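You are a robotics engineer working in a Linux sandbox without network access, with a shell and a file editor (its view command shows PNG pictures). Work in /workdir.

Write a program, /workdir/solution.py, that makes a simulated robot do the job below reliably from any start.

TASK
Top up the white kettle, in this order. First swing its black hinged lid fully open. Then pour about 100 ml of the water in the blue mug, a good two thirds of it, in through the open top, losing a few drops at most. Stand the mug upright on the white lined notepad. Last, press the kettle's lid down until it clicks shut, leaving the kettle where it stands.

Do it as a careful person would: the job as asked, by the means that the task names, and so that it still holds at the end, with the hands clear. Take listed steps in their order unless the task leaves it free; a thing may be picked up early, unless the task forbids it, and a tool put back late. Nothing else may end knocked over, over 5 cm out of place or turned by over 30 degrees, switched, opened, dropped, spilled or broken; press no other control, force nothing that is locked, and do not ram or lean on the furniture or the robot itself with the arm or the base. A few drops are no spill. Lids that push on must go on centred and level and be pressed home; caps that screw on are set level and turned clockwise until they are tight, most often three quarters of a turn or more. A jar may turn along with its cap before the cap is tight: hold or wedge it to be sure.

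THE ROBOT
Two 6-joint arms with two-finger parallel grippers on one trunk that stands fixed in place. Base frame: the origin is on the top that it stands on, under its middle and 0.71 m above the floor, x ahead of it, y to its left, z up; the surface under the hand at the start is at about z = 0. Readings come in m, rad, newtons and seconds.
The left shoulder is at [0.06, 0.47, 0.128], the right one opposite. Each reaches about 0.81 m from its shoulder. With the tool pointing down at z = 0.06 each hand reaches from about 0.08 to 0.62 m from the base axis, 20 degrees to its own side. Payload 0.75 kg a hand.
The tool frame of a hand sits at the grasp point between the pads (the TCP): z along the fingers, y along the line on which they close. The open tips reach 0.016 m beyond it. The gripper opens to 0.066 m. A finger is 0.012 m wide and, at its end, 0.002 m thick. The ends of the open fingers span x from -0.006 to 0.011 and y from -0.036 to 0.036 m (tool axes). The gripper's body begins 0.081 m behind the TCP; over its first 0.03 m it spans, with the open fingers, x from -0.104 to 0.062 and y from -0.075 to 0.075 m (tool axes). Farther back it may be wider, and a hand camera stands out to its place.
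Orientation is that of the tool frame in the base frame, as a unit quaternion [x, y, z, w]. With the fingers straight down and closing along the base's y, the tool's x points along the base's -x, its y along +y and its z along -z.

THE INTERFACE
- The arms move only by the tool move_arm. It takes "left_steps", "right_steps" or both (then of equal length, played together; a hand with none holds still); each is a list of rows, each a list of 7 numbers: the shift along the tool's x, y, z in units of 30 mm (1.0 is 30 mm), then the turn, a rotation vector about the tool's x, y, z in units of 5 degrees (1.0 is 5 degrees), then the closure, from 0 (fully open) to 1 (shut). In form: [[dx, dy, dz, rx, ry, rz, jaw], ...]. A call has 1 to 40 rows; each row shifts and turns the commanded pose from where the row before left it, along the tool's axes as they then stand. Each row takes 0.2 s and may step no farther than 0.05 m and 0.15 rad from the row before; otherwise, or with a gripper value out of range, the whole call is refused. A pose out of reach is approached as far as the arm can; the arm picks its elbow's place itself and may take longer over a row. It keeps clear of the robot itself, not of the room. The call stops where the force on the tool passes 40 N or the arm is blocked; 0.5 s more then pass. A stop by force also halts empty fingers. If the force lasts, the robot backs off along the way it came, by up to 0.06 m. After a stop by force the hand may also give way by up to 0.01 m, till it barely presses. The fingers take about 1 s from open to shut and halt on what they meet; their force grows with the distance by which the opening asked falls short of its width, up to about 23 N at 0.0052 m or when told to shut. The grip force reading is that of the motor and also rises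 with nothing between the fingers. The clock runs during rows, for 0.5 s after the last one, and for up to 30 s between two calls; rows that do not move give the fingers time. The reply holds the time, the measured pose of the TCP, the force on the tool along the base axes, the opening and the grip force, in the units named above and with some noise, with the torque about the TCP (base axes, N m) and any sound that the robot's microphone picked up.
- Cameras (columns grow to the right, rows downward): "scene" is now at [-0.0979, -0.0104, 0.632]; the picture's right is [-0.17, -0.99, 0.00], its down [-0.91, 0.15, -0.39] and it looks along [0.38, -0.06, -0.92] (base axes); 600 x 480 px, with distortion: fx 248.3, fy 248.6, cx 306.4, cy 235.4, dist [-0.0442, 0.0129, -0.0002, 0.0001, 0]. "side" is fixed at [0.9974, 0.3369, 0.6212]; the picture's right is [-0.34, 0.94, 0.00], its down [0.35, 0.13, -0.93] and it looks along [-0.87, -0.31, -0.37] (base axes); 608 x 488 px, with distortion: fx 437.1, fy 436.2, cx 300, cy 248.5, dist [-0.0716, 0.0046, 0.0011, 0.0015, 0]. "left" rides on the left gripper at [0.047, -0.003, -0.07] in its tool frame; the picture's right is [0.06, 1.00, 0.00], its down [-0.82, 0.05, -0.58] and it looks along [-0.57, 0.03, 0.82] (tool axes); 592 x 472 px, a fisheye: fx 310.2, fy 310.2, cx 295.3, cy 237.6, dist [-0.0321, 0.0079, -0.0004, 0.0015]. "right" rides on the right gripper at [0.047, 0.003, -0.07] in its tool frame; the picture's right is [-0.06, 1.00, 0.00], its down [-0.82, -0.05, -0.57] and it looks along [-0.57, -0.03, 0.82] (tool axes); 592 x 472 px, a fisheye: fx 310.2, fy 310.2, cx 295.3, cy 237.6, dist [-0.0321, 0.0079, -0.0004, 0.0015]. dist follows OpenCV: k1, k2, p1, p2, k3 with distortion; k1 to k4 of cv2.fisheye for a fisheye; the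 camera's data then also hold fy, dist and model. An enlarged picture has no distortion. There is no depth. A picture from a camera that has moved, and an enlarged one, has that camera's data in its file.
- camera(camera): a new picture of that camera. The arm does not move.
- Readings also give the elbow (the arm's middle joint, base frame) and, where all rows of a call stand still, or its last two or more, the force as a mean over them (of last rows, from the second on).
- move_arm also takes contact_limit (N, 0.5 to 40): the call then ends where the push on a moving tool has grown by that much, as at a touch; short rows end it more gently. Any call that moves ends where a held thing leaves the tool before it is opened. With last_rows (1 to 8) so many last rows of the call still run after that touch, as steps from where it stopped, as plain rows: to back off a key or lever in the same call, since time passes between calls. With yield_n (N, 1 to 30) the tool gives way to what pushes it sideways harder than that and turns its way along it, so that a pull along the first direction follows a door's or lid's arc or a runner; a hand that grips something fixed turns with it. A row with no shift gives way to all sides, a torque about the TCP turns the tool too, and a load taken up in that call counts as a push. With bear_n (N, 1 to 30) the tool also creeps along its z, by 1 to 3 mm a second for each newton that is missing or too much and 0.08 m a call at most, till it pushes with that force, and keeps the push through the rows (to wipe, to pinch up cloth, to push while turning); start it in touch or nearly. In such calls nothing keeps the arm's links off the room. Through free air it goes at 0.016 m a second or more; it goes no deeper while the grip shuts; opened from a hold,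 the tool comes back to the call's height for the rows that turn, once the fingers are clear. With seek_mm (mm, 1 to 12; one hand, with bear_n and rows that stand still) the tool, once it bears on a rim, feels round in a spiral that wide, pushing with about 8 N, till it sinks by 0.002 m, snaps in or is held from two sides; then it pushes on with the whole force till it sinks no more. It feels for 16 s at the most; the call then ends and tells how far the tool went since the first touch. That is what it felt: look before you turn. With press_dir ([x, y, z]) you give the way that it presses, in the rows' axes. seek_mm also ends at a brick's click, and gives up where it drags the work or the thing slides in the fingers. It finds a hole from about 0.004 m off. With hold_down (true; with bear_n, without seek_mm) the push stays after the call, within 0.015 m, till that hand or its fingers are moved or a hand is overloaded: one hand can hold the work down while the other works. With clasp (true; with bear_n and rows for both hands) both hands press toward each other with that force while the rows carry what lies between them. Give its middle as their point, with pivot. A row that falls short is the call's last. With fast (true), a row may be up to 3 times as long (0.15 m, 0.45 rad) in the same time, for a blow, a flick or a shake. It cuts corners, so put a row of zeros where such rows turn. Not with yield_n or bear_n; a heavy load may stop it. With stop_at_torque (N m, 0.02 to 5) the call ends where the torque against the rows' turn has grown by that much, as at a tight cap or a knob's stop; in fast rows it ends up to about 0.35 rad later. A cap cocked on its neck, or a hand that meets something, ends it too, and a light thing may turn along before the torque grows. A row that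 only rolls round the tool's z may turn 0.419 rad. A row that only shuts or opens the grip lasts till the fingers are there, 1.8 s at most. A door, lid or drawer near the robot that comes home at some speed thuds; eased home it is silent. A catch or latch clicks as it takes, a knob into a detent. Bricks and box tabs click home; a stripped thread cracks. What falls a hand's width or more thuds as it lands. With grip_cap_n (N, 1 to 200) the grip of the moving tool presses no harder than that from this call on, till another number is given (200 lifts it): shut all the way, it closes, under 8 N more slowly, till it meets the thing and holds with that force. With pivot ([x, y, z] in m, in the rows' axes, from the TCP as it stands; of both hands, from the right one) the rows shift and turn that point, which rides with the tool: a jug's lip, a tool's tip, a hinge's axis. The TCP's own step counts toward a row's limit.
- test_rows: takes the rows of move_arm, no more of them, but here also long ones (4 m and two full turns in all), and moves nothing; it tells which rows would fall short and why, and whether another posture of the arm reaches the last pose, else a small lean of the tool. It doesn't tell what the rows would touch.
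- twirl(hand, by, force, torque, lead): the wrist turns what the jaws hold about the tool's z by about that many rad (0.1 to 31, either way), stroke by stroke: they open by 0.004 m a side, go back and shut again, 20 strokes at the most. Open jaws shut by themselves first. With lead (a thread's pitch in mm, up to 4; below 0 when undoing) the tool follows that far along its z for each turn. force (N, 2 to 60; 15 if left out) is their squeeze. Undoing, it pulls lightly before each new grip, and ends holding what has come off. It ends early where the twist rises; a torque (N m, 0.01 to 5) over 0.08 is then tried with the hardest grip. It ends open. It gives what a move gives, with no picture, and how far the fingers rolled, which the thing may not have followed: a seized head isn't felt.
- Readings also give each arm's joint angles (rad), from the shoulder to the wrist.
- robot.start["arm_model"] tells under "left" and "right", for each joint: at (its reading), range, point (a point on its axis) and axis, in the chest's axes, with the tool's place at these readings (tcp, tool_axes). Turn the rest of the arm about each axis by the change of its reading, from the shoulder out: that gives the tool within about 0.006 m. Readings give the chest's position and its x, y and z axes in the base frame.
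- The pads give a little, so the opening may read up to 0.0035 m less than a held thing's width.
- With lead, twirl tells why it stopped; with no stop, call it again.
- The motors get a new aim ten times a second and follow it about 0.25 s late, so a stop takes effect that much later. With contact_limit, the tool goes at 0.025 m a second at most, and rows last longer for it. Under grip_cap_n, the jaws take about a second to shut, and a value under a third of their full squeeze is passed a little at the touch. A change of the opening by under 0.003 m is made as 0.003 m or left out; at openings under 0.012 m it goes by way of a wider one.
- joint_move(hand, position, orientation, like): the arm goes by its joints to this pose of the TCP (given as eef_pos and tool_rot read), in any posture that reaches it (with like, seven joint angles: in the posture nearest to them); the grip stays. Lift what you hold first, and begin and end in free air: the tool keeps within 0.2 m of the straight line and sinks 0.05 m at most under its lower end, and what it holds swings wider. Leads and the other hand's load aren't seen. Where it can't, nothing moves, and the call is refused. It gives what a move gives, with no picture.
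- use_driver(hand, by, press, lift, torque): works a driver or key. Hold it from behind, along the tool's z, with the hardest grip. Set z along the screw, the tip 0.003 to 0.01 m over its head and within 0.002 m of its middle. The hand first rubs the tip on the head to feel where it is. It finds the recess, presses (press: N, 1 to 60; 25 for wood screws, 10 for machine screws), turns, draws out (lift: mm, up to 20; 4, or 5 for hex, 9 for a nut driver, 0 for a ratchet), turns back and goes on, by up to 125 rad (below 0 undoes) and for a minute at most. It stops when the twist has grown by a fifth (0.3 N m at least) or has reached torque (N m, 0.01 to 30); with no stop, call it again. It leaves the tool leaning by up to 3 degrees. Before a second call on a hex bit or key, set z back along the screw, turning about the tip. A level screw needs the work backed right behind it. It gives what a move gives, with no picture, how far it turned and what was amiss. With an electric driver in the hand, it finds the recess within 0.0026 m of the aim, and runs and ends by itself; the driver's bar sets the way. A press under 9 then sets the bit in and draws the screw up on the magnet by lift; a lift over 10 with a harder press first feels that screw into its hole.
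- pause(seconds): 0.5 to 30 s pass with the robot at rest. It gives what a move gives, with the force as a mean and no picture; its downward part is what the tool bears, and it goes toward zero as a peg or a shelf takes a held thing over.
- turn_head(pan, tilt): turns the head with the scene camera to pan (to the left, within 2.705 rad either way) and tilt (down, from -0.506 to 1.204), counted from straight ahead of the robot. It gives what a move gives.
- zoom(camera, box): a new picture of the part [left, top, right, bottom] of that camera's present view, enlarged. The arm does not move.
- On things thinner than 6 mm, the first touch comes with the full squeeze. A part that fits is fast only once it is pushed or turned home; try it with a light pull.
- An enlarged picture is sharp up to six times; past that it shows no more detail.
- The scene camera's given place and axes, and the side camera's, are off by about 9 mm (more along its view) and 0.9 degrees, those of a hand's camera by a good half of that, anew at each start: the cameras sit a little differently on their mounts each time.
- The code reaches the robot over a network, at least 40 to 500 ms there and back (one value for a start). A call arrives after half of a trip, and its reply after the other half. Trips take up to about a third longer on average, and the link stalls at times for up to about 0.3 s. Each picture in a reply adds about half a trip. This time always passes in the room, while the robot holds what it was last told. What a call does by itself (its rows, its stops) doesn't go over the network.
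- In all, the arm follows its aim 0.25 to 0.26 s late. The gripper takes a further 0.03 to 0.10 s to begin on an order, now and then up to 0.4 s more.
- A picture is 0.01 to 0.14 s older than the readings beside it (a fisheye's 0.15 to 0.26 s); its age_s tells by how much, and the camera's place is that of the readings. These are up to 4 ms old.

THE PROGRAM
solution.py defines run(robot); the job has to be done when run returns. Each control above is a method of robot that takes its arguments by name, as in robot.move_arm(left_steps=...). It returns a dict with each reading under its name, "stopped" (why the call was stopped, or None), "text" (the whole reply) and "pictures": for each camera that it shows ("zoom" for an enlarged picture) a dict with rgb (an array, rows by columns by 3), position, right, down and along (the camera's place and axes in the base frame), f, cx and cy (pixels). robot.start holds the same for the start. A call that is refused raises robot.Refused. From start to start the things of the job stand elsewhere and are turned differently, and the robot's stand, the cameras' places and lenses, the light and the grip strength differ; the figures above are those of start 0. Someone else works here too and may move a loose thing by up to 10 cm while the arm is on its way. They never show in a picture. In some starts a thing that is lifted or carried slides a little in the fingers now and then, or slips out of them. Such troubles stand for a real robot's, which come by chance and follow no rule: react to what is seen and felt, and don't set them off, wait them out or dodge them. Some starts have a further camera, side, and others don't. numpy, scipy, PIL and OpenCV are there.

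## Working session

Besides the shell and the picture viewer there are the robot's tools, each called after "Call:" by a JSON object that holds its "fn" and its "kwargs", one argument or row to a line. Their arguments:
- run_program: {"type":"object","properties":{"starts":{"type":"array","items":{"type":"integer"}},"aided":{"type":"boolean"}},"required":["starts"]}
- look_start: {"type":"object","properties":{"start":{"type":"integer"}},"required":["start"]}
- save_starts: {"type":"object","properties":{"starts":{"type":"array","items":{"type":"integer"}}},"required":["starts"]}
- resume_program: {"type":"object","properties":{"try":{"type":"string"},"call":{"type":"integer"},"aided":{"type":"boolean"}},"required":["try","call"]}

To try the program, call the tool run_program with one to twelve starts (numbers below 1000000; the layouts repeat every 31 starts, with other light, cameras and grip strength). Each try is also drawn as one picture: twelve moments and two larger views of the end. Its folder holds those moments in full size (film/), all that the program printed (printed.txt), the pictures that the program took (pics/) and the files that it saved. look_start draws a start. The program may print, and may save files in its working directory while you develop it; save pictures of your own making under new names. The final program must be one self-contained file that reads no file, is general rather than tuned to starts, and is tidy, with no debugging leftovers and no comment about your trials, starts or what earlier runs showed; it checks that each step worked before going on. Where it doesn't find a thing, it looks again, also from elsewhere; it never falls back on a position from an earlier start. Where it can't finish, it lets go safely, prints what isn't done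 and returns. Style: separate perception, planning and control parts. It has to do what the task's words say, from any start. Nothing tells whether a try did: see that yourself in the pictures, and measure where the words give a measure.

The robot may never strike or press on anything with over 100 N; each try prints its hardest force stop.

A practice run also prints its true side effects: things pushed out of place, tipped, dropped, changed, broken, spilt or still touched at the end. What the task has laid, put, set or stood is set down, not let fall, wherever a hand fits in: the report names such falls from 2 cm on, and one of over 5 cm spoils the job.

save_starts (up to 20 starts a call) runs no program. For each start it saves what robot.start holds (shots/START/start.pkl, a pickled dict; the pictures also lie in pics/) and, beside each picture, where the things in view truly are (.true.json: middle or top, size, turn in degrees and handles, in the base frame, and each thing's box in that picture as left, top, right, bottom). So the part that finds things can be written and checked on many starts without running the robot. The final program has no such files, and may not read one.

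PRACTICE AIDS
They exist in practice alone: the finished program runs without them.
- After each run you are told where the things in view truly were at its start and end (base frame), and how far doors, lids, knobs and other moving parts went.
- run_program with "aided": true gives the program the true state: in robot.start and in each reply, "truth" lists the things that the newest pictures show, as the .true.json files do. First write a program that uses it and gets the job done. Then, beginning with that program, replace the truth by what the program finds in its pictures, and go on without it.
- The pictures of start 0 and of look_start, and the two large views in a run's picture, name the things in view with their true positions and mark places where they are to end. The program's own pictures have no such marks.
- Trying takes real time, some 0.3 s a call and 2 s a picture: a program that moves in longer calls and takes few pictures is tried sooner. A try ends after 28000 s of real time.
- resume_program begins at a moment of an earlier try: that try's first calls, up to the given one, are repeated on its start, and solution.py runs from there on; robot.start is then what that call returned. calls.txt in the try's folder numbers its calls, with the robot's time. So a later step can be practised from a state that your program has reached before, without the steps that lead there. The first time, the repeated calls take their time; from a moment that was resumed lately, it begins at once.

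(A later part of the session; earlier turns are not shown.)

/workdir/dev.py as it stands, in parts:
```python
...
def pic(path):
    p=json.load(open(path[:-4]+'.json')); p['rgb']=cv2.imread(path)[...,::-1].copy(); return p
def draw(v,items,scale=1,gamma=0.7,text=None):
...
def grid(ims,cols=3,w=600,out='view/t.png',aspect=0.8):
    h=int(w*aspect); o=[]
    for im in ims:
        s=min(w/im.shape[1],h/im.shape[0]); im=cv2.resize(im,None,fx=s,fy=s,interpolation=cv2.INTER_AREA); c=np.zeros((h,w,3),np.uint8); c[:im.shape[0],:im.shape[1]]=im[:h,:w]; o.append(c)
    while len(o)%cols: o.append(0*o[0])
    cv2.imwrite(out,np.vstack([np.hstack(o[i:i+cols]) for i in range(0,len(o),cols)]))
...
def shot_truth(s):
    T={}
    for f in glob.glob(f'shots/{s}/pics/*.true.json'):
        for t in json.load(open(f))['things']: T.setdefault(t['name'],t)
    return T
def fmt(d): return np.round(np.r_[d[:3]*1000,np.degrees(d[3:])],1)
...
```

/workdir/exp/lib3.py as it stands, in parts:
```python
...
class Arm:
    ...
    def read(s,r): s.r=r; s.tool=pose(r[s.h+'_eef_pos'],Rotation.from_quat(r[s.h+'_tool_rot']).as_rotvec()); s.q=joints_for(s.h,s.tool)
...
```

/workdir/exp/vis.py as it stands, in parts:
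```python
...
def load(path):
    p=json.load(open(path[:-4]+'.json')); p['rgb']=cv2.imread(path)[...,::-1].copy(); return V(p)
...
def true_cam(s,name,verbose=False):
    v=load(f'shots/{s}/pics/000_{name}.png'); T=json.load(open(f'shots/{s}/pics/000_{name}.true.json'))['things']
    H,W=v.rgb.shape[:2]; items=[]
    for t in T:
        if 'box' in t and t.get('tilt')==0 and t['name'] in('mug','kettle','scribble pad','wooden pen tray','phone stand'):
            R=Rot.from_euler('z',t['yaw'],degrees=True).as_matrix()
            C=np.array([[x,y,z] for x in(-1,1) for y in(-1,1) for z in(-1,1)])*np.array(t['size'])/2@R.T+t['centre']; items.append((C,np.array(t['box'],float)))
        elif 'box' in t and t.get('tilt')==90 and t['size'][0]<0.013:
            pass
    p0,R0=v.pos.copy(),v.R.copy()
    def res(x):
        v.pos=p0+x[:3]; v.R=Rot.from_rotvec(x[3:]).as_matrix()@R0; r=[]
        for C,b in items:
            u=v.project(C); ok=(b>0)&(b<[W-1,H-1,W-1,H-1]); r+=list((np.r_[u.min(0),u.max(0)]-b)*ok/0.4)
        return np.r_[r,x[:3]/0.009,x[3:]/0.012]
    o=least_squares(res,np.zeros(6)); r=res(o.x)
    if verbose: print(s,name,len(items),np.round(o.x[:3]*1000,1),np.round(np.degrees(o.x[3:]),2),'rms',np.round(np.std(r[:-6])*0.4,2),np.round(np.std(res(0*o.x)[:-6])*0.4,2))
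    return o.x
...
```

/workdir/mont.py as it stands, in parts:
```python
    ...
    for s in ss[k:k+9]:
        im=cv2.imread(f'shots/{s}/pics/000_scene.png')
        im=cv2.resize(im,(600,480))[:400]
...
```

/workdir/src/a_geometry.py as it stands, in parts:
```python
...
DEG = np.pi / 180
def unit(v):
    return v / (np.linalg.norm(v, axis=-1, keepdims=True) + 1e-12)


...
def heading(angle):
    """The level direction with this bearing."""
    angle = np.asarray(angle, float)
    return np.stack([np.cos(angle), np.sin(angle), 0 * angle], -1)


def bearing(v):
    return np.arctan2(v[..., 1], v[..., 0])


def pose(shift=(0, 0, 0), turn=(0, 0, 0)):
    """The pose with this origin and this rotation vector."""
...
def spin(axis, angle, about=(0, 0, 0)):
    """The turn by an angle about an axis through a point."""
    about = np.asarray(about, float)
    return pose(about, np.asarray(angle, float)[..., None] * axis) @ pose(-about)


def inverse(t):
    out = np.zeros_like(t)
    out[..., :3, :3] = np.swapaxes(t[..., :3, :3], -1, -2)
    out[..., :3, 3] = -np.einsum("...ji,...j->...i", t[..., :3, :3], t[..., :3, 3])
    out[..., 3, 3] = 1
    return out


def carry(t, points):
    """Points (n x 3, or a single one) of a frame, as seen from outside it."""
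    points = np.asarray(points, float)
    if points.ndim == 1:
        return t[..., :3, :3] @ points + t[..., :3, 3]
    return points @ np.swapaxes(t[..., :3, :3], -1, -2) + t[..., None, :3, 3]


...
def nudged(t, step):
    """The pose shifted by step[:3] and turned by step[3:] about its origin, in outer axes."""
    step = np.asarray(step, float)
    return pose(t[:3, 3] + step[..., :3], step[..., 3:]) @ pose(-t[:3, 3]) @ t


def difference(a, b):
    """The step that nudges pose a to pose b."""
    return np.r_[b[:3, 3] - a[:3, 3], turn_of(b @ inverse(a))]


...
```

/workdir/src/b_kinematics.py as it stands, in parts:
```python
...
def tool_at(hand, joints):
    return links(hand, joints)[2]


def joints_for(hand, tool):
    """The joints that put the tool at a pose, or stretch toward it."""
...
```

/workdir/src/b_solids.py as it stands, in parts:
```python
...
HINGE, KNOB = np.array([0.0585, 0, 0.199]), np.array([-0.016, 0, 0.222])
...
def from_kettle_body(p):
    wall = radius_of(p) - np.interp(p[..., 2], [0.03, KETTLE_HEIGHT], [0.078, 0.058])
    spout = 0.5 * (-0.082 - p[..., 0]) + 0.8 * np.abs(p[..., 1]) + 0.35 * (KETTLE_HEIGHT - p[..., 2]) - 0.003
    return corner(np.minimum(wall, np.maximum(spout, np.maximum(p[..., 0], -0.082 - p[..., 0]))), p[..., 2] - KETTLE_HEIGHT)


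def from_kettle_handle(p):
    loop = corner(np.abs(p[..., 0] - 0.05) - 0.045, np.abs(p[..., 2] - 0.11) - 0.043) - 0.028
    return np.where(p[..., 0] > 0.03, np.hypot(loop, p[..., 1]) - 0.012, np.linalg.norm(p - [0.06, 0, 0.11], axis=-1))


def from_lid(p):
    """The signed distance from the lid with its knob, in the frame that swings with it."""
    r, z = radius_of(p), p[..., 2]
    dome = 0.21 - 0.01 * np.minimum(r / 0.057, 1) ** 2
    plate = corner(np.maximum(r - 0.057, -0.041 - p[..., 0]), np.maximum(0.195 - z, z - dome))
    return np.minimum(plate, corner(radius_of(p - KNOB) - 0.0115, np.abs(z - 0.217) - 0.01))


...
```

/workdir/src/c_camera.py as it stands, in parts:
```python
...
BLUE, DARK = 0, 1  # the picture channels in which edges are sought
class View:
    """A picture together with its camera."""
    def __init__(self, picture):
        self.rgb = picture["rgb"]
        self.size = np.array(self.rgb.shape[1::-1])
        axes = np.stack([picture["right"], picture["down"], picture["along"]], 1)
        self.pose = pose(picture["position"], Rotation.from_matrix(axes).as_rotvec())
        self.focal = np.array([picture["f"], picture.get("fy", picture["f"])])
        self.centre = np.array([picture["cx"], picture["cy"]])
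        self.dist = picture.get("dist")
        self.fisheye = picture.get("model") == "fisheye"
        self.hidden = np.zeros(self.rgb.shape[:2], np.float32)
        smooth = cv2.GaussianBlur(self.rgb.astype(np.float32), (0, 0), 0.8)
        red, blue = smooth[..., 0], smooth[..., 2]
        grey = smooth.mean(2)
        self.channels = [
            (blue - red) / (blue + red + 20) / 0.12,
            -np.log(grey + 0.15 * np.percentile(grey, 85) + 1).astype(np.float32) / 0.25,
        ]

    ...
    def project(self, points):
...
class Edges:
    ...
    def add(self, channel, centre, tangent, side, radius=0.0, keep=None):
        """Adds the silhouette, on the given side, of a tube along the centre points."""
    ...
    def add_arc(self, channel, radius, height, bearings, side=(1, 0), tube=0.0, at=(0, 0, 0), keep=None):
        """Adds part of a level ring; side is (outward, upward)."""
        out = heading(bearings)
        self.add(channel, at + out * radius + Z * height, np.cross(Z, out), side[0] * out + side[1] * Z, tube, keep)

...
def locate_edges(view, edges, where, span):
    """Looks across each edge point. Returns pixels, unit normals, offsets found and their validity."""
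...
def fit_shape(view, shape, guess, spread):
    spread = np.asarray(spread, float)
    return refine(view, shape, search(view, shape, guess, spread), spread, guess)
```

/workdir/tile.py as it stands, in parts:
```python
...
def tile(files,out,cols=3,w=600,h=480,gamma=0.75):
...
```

View /workdir/view/t.png

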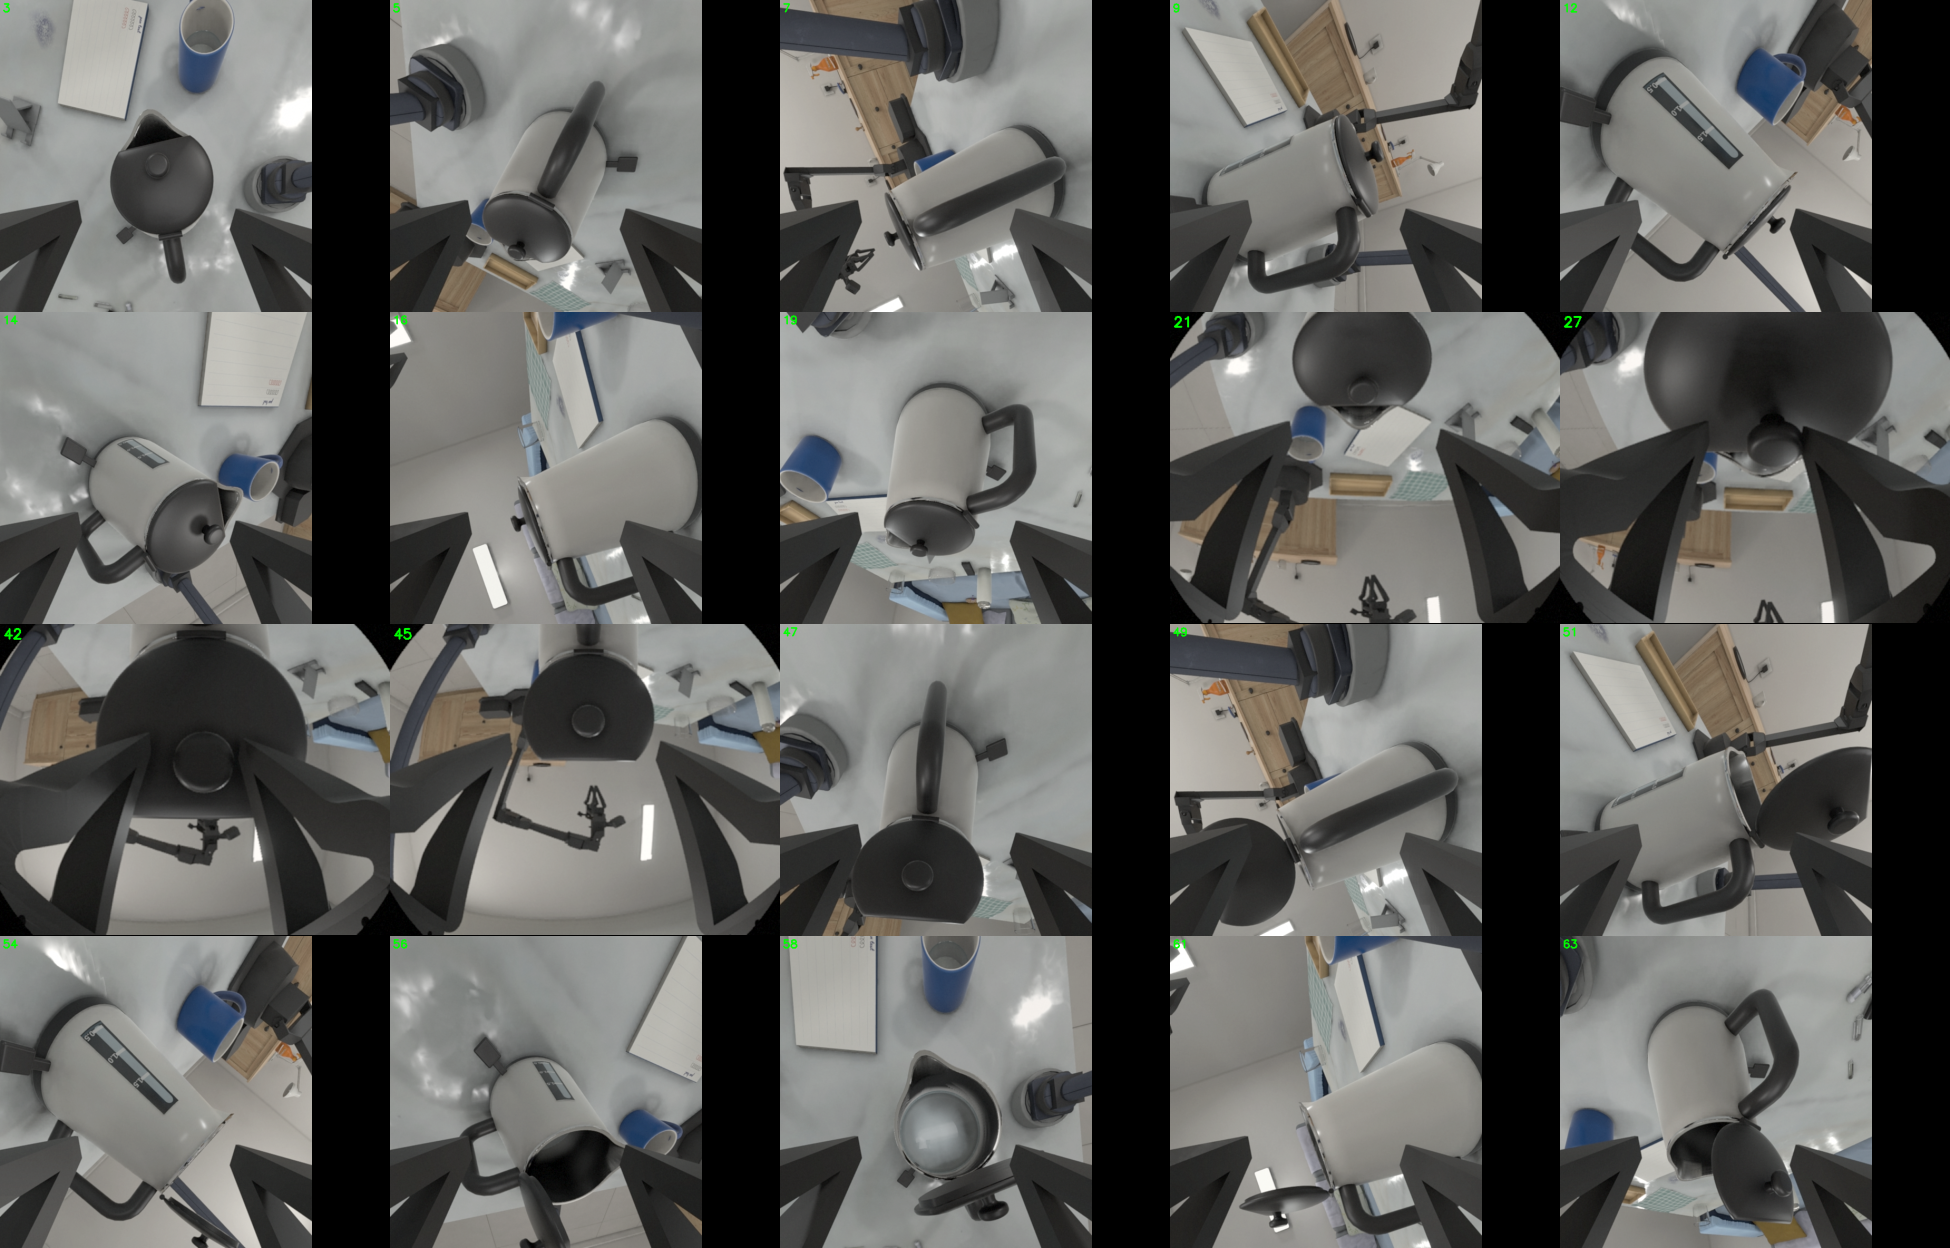

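```bash
cd /workdir && cat > exp/kfit2.py <<'E'
for f in 'src/a_geometry.py src/b_kinematics.py src/b_solids.py src/c_camera.py exp/shapes0.py dev.py'.split(): exec(open(f).read())
from scipy.optimize import least_squares
P0=dict(lr=0.0555,lz=0.1992,lt=0.0015,lx=-0.041,d1=0.2055,d2=0.209,orr=0.055,oz=0.195,sp=0.022,sw=0.28,se=1.7,hx=0.123,hx2=0.123,ht=0.180,hb=0.040,hc=0.028,hc2=0.028,hr=0.0105,hw=0.013,hr2=0.010,hw2=0.012,br=0.077,br2=0.0775,bz=0.016,kx=-0.016,kz=0.2215,kr=0.007,kt=0.0048,pr=0.051,pz=0.194)
FINGER=np.array([(0,0,0.016),(0.011,0,0.016),(0.0095,0.003,0.016),(0.016,0.017,-0.015),(0.022,0.04,-0.033),(0.03,0.045,-0.05),(0.03,0,-0.05),(-0.03,0,-0.058),(-0.03,0.045,-0.058),(-0.017,0.002,-0.03)])
def hide(v,tool,gap):
    for m in (1,-1):
        P=(FINGER+Y*gap/2)*[1,m,1]; u=v.project(carry(tool,P)); h=cv2.convexHull(np.clip(u,-3000,3000).astype(np.int32)); cv2.fillConvexPoly(v.hidden,h,1); cv2.polylines(v.hidden,[h],True,1,7)
def hcurve(q):
    a=np.linspace(0,np.pi/2,5); c,c2=q['hc'],q['hc2']; x,x2=q['hx'],q['hx2']
    return np.insert(np.r_[np.linspace([0.069,q['ht']],[x-c,q['ht']],3,endpoint=False),np.c_[x-c+c*np.sin(a),q['ht']-c+c*np.cos(a)],np.linspace([x,q['ht']-c],[x2,q['hb']+c2],9)[1:-1],np.c_[x2-c2+c2*np.cos(a),q['hb']+c2-c2*np.sin(a)],[[0.086,q['hb']]]],1,0,1)
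class E2(Edges):
    def __init__(s,eye): super().__init__(eye); s.kind=np.zeros(0,int)
    def tag(s,k): s.kind=np.r_[s.kind,np.full(len(s.point)-len(s.kind),k)]
def model(q,eye,ang):
    L=spin(Y,ang,HINGE); e=E2(carry(inverse(L),eye))
    a=2.33; e.add_arc(DARK,q['lr'],q['lz'],np.linspace(-a,a,50),tube=q['lt']); e.tag(0)
    e.add_arc(DARK,0.038,q['d1'],np.linspace(0,2*np.pi,20,endpoint=False),side=(0.2,1)); e.add_arc(DARK,0.018,q['d2'],np.linspace(0,2*np.pi,10,endpoint=False),side=(0.1,1)); e.tag(5)
    if ang>0.5:
        e.add_arc(DARK,q['pr'],q['pz'],np.linspace(-a,a,24),side=(1,-1)); e.tag(6)
        e.add(DARK,np.linspace([q['lx'],-0.033,0.2],[q['lx'],0.033,0.2],10),Y,-X); e.tag(0)
    e.add_arc(DARK,q['kr'],q['kz'],np.linspace(0,2*np.pi,16,endpoint=False),side=(1,0.5),tube=q['kt'],at=X*q['kx']); e.tag(4)
    e.point=carry(L,e.point); e.normal=e.normal@L[:3,:3].T; e.tangent=e.tangent@L[:3,:3].T; e.eye=eye
    b=np.linspace(0,2*np.pi,64,endpoint=False); g=np.exp(-(np.abs(b-np.pi)/q['sw'])**q['se']); c=heading(b)*(q['orr']+q['sp']*g)[:,None]+Z*q['oz']
    e.add(DARK,c,np.roll(c,-1,0)-np.roll(c,1,0),heading(b)); e.tag(1)
    c=hcurve(q); t=unit(np.gradient(c,axis=0)); ac=unit(np.cross(t,eye-c)); r=np.hypot(np.linspace(q['hw'],q['hw2'],len(c))*ac[:,1],np.linspace(q['hr'],q['hr2'],len(c))*np.hypot(ac[:,0],ac[:,2]))
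    for s in(1,-1): e.add(DARK,c,t,s*ac,r)
    e.tag(2)
    b=bearing(eye)+np.linspace(-1.1,1.1,20); e.add_arc(DARK,q['br'],0.001,b,side=(1,-1)); e.add_arc(DARK,q['br2'],q['bz'],b,side=(-1,1)); e.tag(3)
    return e
def visible(e,q,ang):
    Li=inverse(spin(Y,ang,HINGE)); d=unit(e.eye-e.point); s=np.arange(-0.15,0.15,0.002)[:,None,None]
    rim=e.point+np.where(e.kind==2,0.005,0.0025)[:,None]*e.normal; ray=rim+s*d
    hit=rim+d*((0.195-rim[:,2])/d[:,2])[:,None]
    mouth=((np.hypot(hit[:,0],hit[:,1])<0.054)|(np.hypot(hit[:,0]+0.05,hit[:,1])<0.025))&(d[:,2]>0)
    dark=(from_lid(carry(Li,ray))<0).any(0)|(from_kettle_handle(ray)<0).any(0)|(mouth&(e.kind!=1))
    front=e.point+np.arange(0.008,0.2,0.003)[:,None,None]*d
    ok=~dark&~(from_kettle_body(front)<-0.002).any(0)
    ok&=~((e.kind==1)&((d[:,2]<0.3)|((e.point[:,0]>-0.046)&(ang<0.5))))&~((e.kind==3)&(d[:,2]>0.93))
    return ok
def shape_for(q,ang):
    def sh(eye):
        e=model(q,eye,ang); k=visible(e,q,ang); e.point,e.tangent,e.normal,e.channel=e.point[k],e.tangent[k],e.normal[k],e.channel[k]; return e
    return sh
if __name__=='__main__':
    q=dict(P0); V=[]
    for g,run in enumerate(['013_start0','013_start7']):
        L=pickle.load(open(f'runs/{run}/log.pkl','rb')); gap=0.066
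        for i,(k,r) in enumerate(L):
            if k=='move' and r['h']=='left': gap=r['gap']
            if k=='look' and r['h']=='left' and gap>0.06:
                v=View(r['pic']); v.pose=r['pose']; hide(v,r['tool'],gap); v.g=g; v.q=joints_for('left',r['tool']); v.mount=inverse(r['tool'])@r['pose']; v.ang=r['truth']['kettle lid']['now']*DEG; v.o=int(v.ang>1)
                T=r['truth']; k=T['kettle']; a=np.arctan2(*(np.array(k['handles'][0])-k['centre'])[1::-1]); a=(a+k['yaw']*DEG)/2; c=np.array(k['centre'])-0.028*heading(a); v.K=pose([c[0],c[1],0],Z*a); V.append(v)
    K0={(v.g,v.o):v.K for v in V}
    names=list(q); n=len(names); x0=np.array([q[k] for k in names]); sig=np.array([0.1 if k=='sw' else 0.3 if k=='se' else 0.003 for k in names])
    NG=6+6+2+6; sg=np.tile(np.r_[[0.03]*6,[0.001]*3,[0.006]*3,0.012,0.012,[0.0006,0.0006,0.006]*2],2)
    def setup(v,x):
        y=x[n+NG*v.g:][:NG]; v.pose=pose([y[12],y[13],0])@tool_at('left',v.q+y[:6])@pose(y[6:9],y[9:12])@v.mount; k=y[14+3*v.o:][:3]
        return nudged(K0[v.g,v.o],[k[0],k[1],0,0,0,k[2]])
    x=np.r_[x0,np.zeros(2*NG)]; X0=x.copy(); S=np.r_[sig,sg]
    # first: free fits
    rel=[]
    for v in V:
        K=setup(v,x); F=fit_shape(v,shape_for(q,v.ang),K,[0.012]*3+[0.04]*3); rel.append((inverse(v.pose)@F.pose,F)); print(v.g,v.o,fmt(difference(K,F.pose)),round(F.share,2),F.count)
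    pts=np.array([[0,0,0.2],[0.12,0,0.15],[0,0,0.05],[0,0.06,0.2]])
    def r1(y):
        x[n:]=y; return np.r_[np.concatenate([(carry(setup(v,x),pts)-carry(v.pose@R,pts)).ravel()/0.003*(F.count>35) for v,(R,F) in zip(V,rel)]),y/sg]
    x[n:]=least_squares(r1,x[n:].copy(),loss='cauchy',x_scale=sg).x
    for span in (10,7,5,4,3,3):
        obs=[]; q=dict(zip(names,x))
        for v in V:
            T=setup(v,x); e=model(q,carry(inverse(T),v.eye),v.ang); px,ac,f,ok=locate_edges(v,e,T,span); obs.append((px+ac*f[:,None],ac,ok&visible(e,q,v.ang)))
        def res(x):
            qq=dict(zip(names,x)); r=[]
            for v,o in zip(V,obs):
                T=setup(v,x); e=model(qq,carry(inverse(T),v.eye),v.ang); r.append(((v.project(carry(T,e.point))-o[0])*o[1]).sum(1)*o[2])
            return np.r_[np.concatenate(r),(x-X0)/S]
        o=least_squares(res,x,loss='cauchy',f_scale=max(0.6,span/5),x_scale=S,max_nfev=4); x=o.x; r=o.fun[:-len(x)]; print(span,np.median(np.abs(r[r!=0])))
    q=dict(zip(names,x)); print({k:round(float(v),4) for k,v in q.items()})
    for g in (0,1): y=x[n+NG*g:][:NG]; print('off',np.round(y[:6]/DEG,2),'mount',fmt(y[6:12]),'base',np.round(y[12:14]*1000,1),np.round(y[14:]*1000,1))
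    Ts=[setup(v,x) for v in V]; pickle.dump([(v.rgb,v.pose,v.focal,v.centre,v.dist,v.fisheye,v.hidden,v.ang,T) for v,T in zip(V,Ts)],open('exp/kviews.pkl','wb'))
    ims=[]
    for v,T in list(zip(V,Ts))[:18]:
        im=draw(v,[(shape_for(q,v.ang),T)]); im[v.hidden>0,2]+=30; ims.append(im)
    grid([ims[i] for i in (0,1,3,4,6,8,9,10,13,14,15,17)],4,490,aspect=1)
E
time python3 exp/kfit2.py
```

```text
0 0 [-6.   2.4  3.8 -0.4 -0.8  2.4] 0.77 70
0 0 [-16.1   1.5   5.6  -1.6   3.1   2.6] 0.76 93
0 0 [ 7.7 -3.8 17.9 -0.9  2.6  1.7] 0.74 82
0 0 [ 4.9 -3.2 20.7 -0.9  3.7  0.3] 0.61 64
0 0 [ 4.1 -0.8 18.8 -0.7  0.2 -0.1] 0.67 70
0 0 [-12.7  -0.1  12.3  -0.7   4.3   0.9] 0.71 74
0 0 [ 15.5  21.4 -12.5  -0.4   1.    0.2] 0.68 63
0 0 [-10.   16.8 -10.9   0.4   1.1   1.2] 0.68 93
0 0 [-11.1   3.3   0.7  -0.8   1.2  -0.9] 0.88 44
0 1 [-7.9  2.5  2.8 -1.   1.2  1.1] 0.7 57
0 1 [-16.5   3.8   3.3  -0.9   3.3   2. ] 0.72 92
0 1 [ 6.8 -5.9 19.8 -3.5  2.8  2.9] 0.73 72
0 1 [ 8.6 -7.2 23.9 -2.7  2.4  0.2] 0.56 53
0 1 [ 1.8 -2.  18.4 -1.4  1.1 -0.5] 0.64 78
0 1 [-11.7   1.2   8.9   0.1   2.7   0.4] 0.77 81
0 1 [-14.8   1.4   4.7  -0.6   2.8   0.9] 0.54 58
0 1 [ 14.   21.6 -11.4  -0.2   1.    4.7] 0.5 48
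0 1 [-9.9 17.2 -9.6  0.7  2.   2.8] 0.66 101
1 0 [ 6.8 -3.5  6.5  0.   0.5 -1.7] 0.79 59
1 0 [10.4  7.7 -5.3  0.6 -1.9 -0.5] 0.7 87
1 0 [ -6.9   4.6 -19.9   0.7  -1.4  -2. ] 0.54 70
1 0 [ -0.7  -0.5 -20.4   0.2  -0.5  -1. ] 0.62 58
1 0 [ -9.4 -19.3  12.    1.   -0.6  -1.2] 0.61 73
1 0 [ 8.5 -6.   8.2 -0.7 -3.1 -2.7] 0.65 89
1 0 [ 7.6 -1.4 -0.1  0.1 -0.8  1. ] 0.88 52
1 1 [ 1.1  2.6 -9.7 -0.5 -0.4 -0.8] 0.82 65
1 1 [ 1.7  6.  -8.7  1.1 -2.3 -2.8] 0.75 99
1 1 [ -5.5   7.4 -16.2   1.2  -1.6  -1.7] 0.74 88
1 1 [  2.5  -0.1 -15.6   0.4  -1.3  -1.7] 0.75 63
1 1 [14.  -2.8  3.5  0.2 -1.9 -0.7] 0.56 57
1 1 [ -8.3 -19.   11.    1.6  -0.1  -3.8] 0.61 73
1 1 [ 9.3 -4.1  4.1  1.  -2.4 -1.1] 0.68 94
10 1.5013394460496259
7 1.098320274726409
5 0.9389185632199
4 0.8682761134840211
3 0.8565551057388857
3 0.8528731693465432
{'lr': 0.0547, 'lz': 0.1983, 'lt': 0.0033, 'lx': -0.0432, 'd1': 0.2055, 'd2': 0.2072, 'orr': 0.0547, 'oz': 0.1953, 'sp': 0.0202, 'sw': 0.2873, 'se': 1.531, 'hx': 0.1198, 'hx2': 0.1245, 'ht': 0.1792, 'hb': 0.0424, 'hc': 0.0267, 'hc2': 0.0341, 'hr': 0.0113, 'hw': 0.0112, 'hr2': 0.0103, 'hw2': 0.0104, 'br': 0.075, 'br2': 0.0773, 'bz': 0.0189, 'kx': -0.0145, 'kz': 0.2217, 'kr': 0.0078, 'kt': 0.0039, 'pr': 0.0524, 'pz': 0.1937}
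off [-1.    0.01 -0.19  2.78 -1.18  1.2 ] mount [-2.   0.6  2.7 -0.1  0.1  0. ] base [-4.8 -0.8] [-0.2  0.2  2.7  0.2 -0.2 -3.5]
off [ 0.77 -0.39  0.63 -2.83  0.17 -1.24] mount [-1.5 -1.2  1.3 -0.7 -0.3 -0. ] base [4.6 3.5] [-0.1 -1.3 -0.2  0.1 -0.5  0.4]
real	1m32.700s
user	1m35.722s
sys	0m1.172s
```

View /workdir/view/t.png

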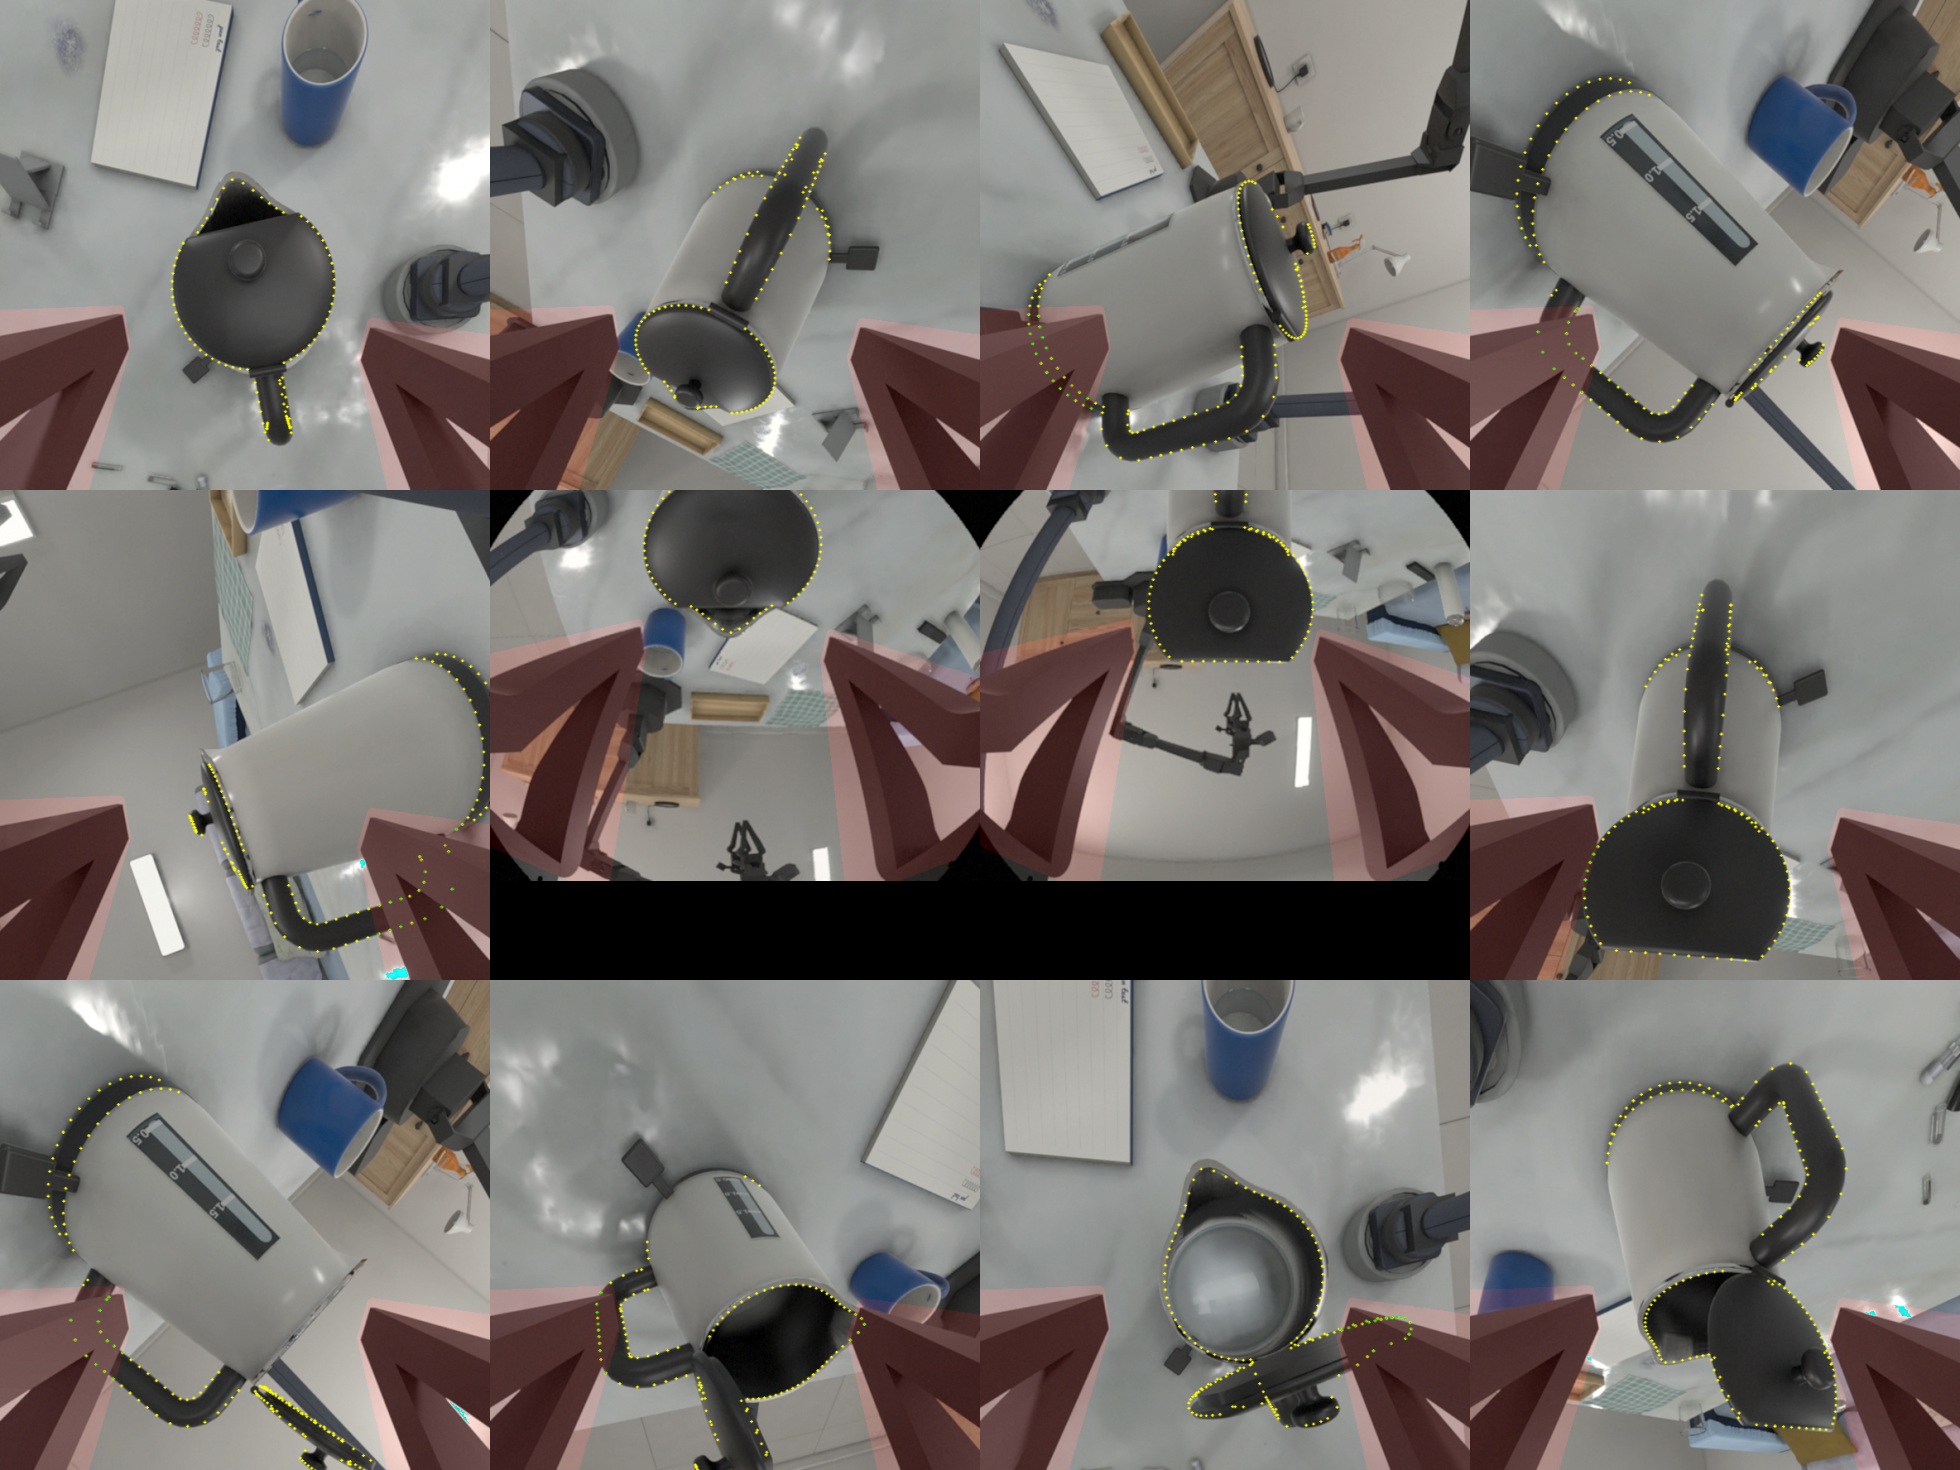

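```bash
cd /workdir && python3 - <<'E'
s=open('src/c_camera.py').read()
s=s.replace("-np.log(grey + 0.15 * np.percentile(grey, 85) + 1).astype(np.float32) / 0.25,","-grey / np.float32(0.17 * np.percentile(grey, 85) + 1),")
open('src/c_camera.py','w').write(s)
E
sed -i "s/^P0=.*/P0={'lr': 0.0555, 'lz': 0.1983, 'lt': 0.0025, 'lx': -0.0432, 'd1': 0.2055, 'd2': 0.208, 'orr': 0.0547, 'oz': 0.1953, 'sp': 0.0202, 'sw': 0.2873, 'se': 1.531, 'hx': 0.1198, 'hx2': 0.1245, 'ht': 0.1792, 'hb': 0.0424, 'hc': 0.0267, 'hc2': 0.0341, 'hr': 0.0113, 'hw': 0.0112, 'hr2': 0.0103, 'hw2': 0.0104, 'br': 0.075, 'br2': 0.0773, 'bz': 0.0189, 'kx': -0.015, 'kz': 0.2217, 'kr': 0.0078, 'kt': 0.0039, 'pr': 0.0524, 'pz': 0.1937}/" exp/kfit2.py; python3 exp/kfit2.py | tail -7
python3 - <<'E'
for f in 'src/a_geometry.py src/b_kinematics.py src/b_solids.py src/c_camera.py exp/shapes0.py dev.py'.split(): exec(open(f).read())
ims=[]
for s in range(34):
    if s in (3,8,29): continue
    v=View(pic(f'shots/{s}/pics/000_scene.png')); T=shot_truth(s); u=v.project(T['scribble pad']['centre']).astype(int)
    im=v.rgb[max(0,u[1]-48):u[1]+48,u[0]-60:u[0]+60,::-1]; im=cv2.resize(im,(240,192),interpolation=cv2.INTER_CUBIC); cv2.putText(im,str(s),(3,15),0,0.5,(0,255,0)); ims.append(im)
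grid(ims,8,240)
E
```

```text
5 0.9401802972233139
4 0.8837633270008286
3 0.8605533328489239
3 0.8508323266098241
{'lr': 0.055, 'lz': 0.1982, 'lt': 0.0035, 'lx': -0.0435, 'd1': 0.2069, 'd2': 0.2074, 'orr': 0.0552, 'oz': 0.1954, 'sp': 0.0201, 'sw': 0.309, 'se': 1.9114, 'hx': 0.1201, 'hx2': 0.1248, 'ht': 0.179, 'hb': 0.0419, 'hc': 0.0267, 'hc2': 0.034, 'hr': 0.0116, 'hw': 0.0114, 'hr2': 0.0106, 'hw2': 0.0105, 'br': 0.076, 'br2': 0.0775, 'bz': 0.0186, 'kx': -0.0142, 'kz': 0.2211, 'kr': 0.006, 'kt': 0.0055, 'pr': 0.053, 'pz': 0.1937}
off [-0.99  0.03 -0.23  2.8  -1.19  1.2 ] mount [-1.7  0.5  2.3 -0.1  0.1  0. ] base [-5.1 -0.6] [-0.2  0.1  3.1  0.2 -0.1 -3.3]
off [ 0.82 -0.39  0.63 -2.84  0.17 -1.18] mount [-1.4 -1.1  0.8 -0.7 -0.2 -0. ] base [4.3 4. ] [-0.1 -0.8  0.   0.1  0.1  0.1]
```

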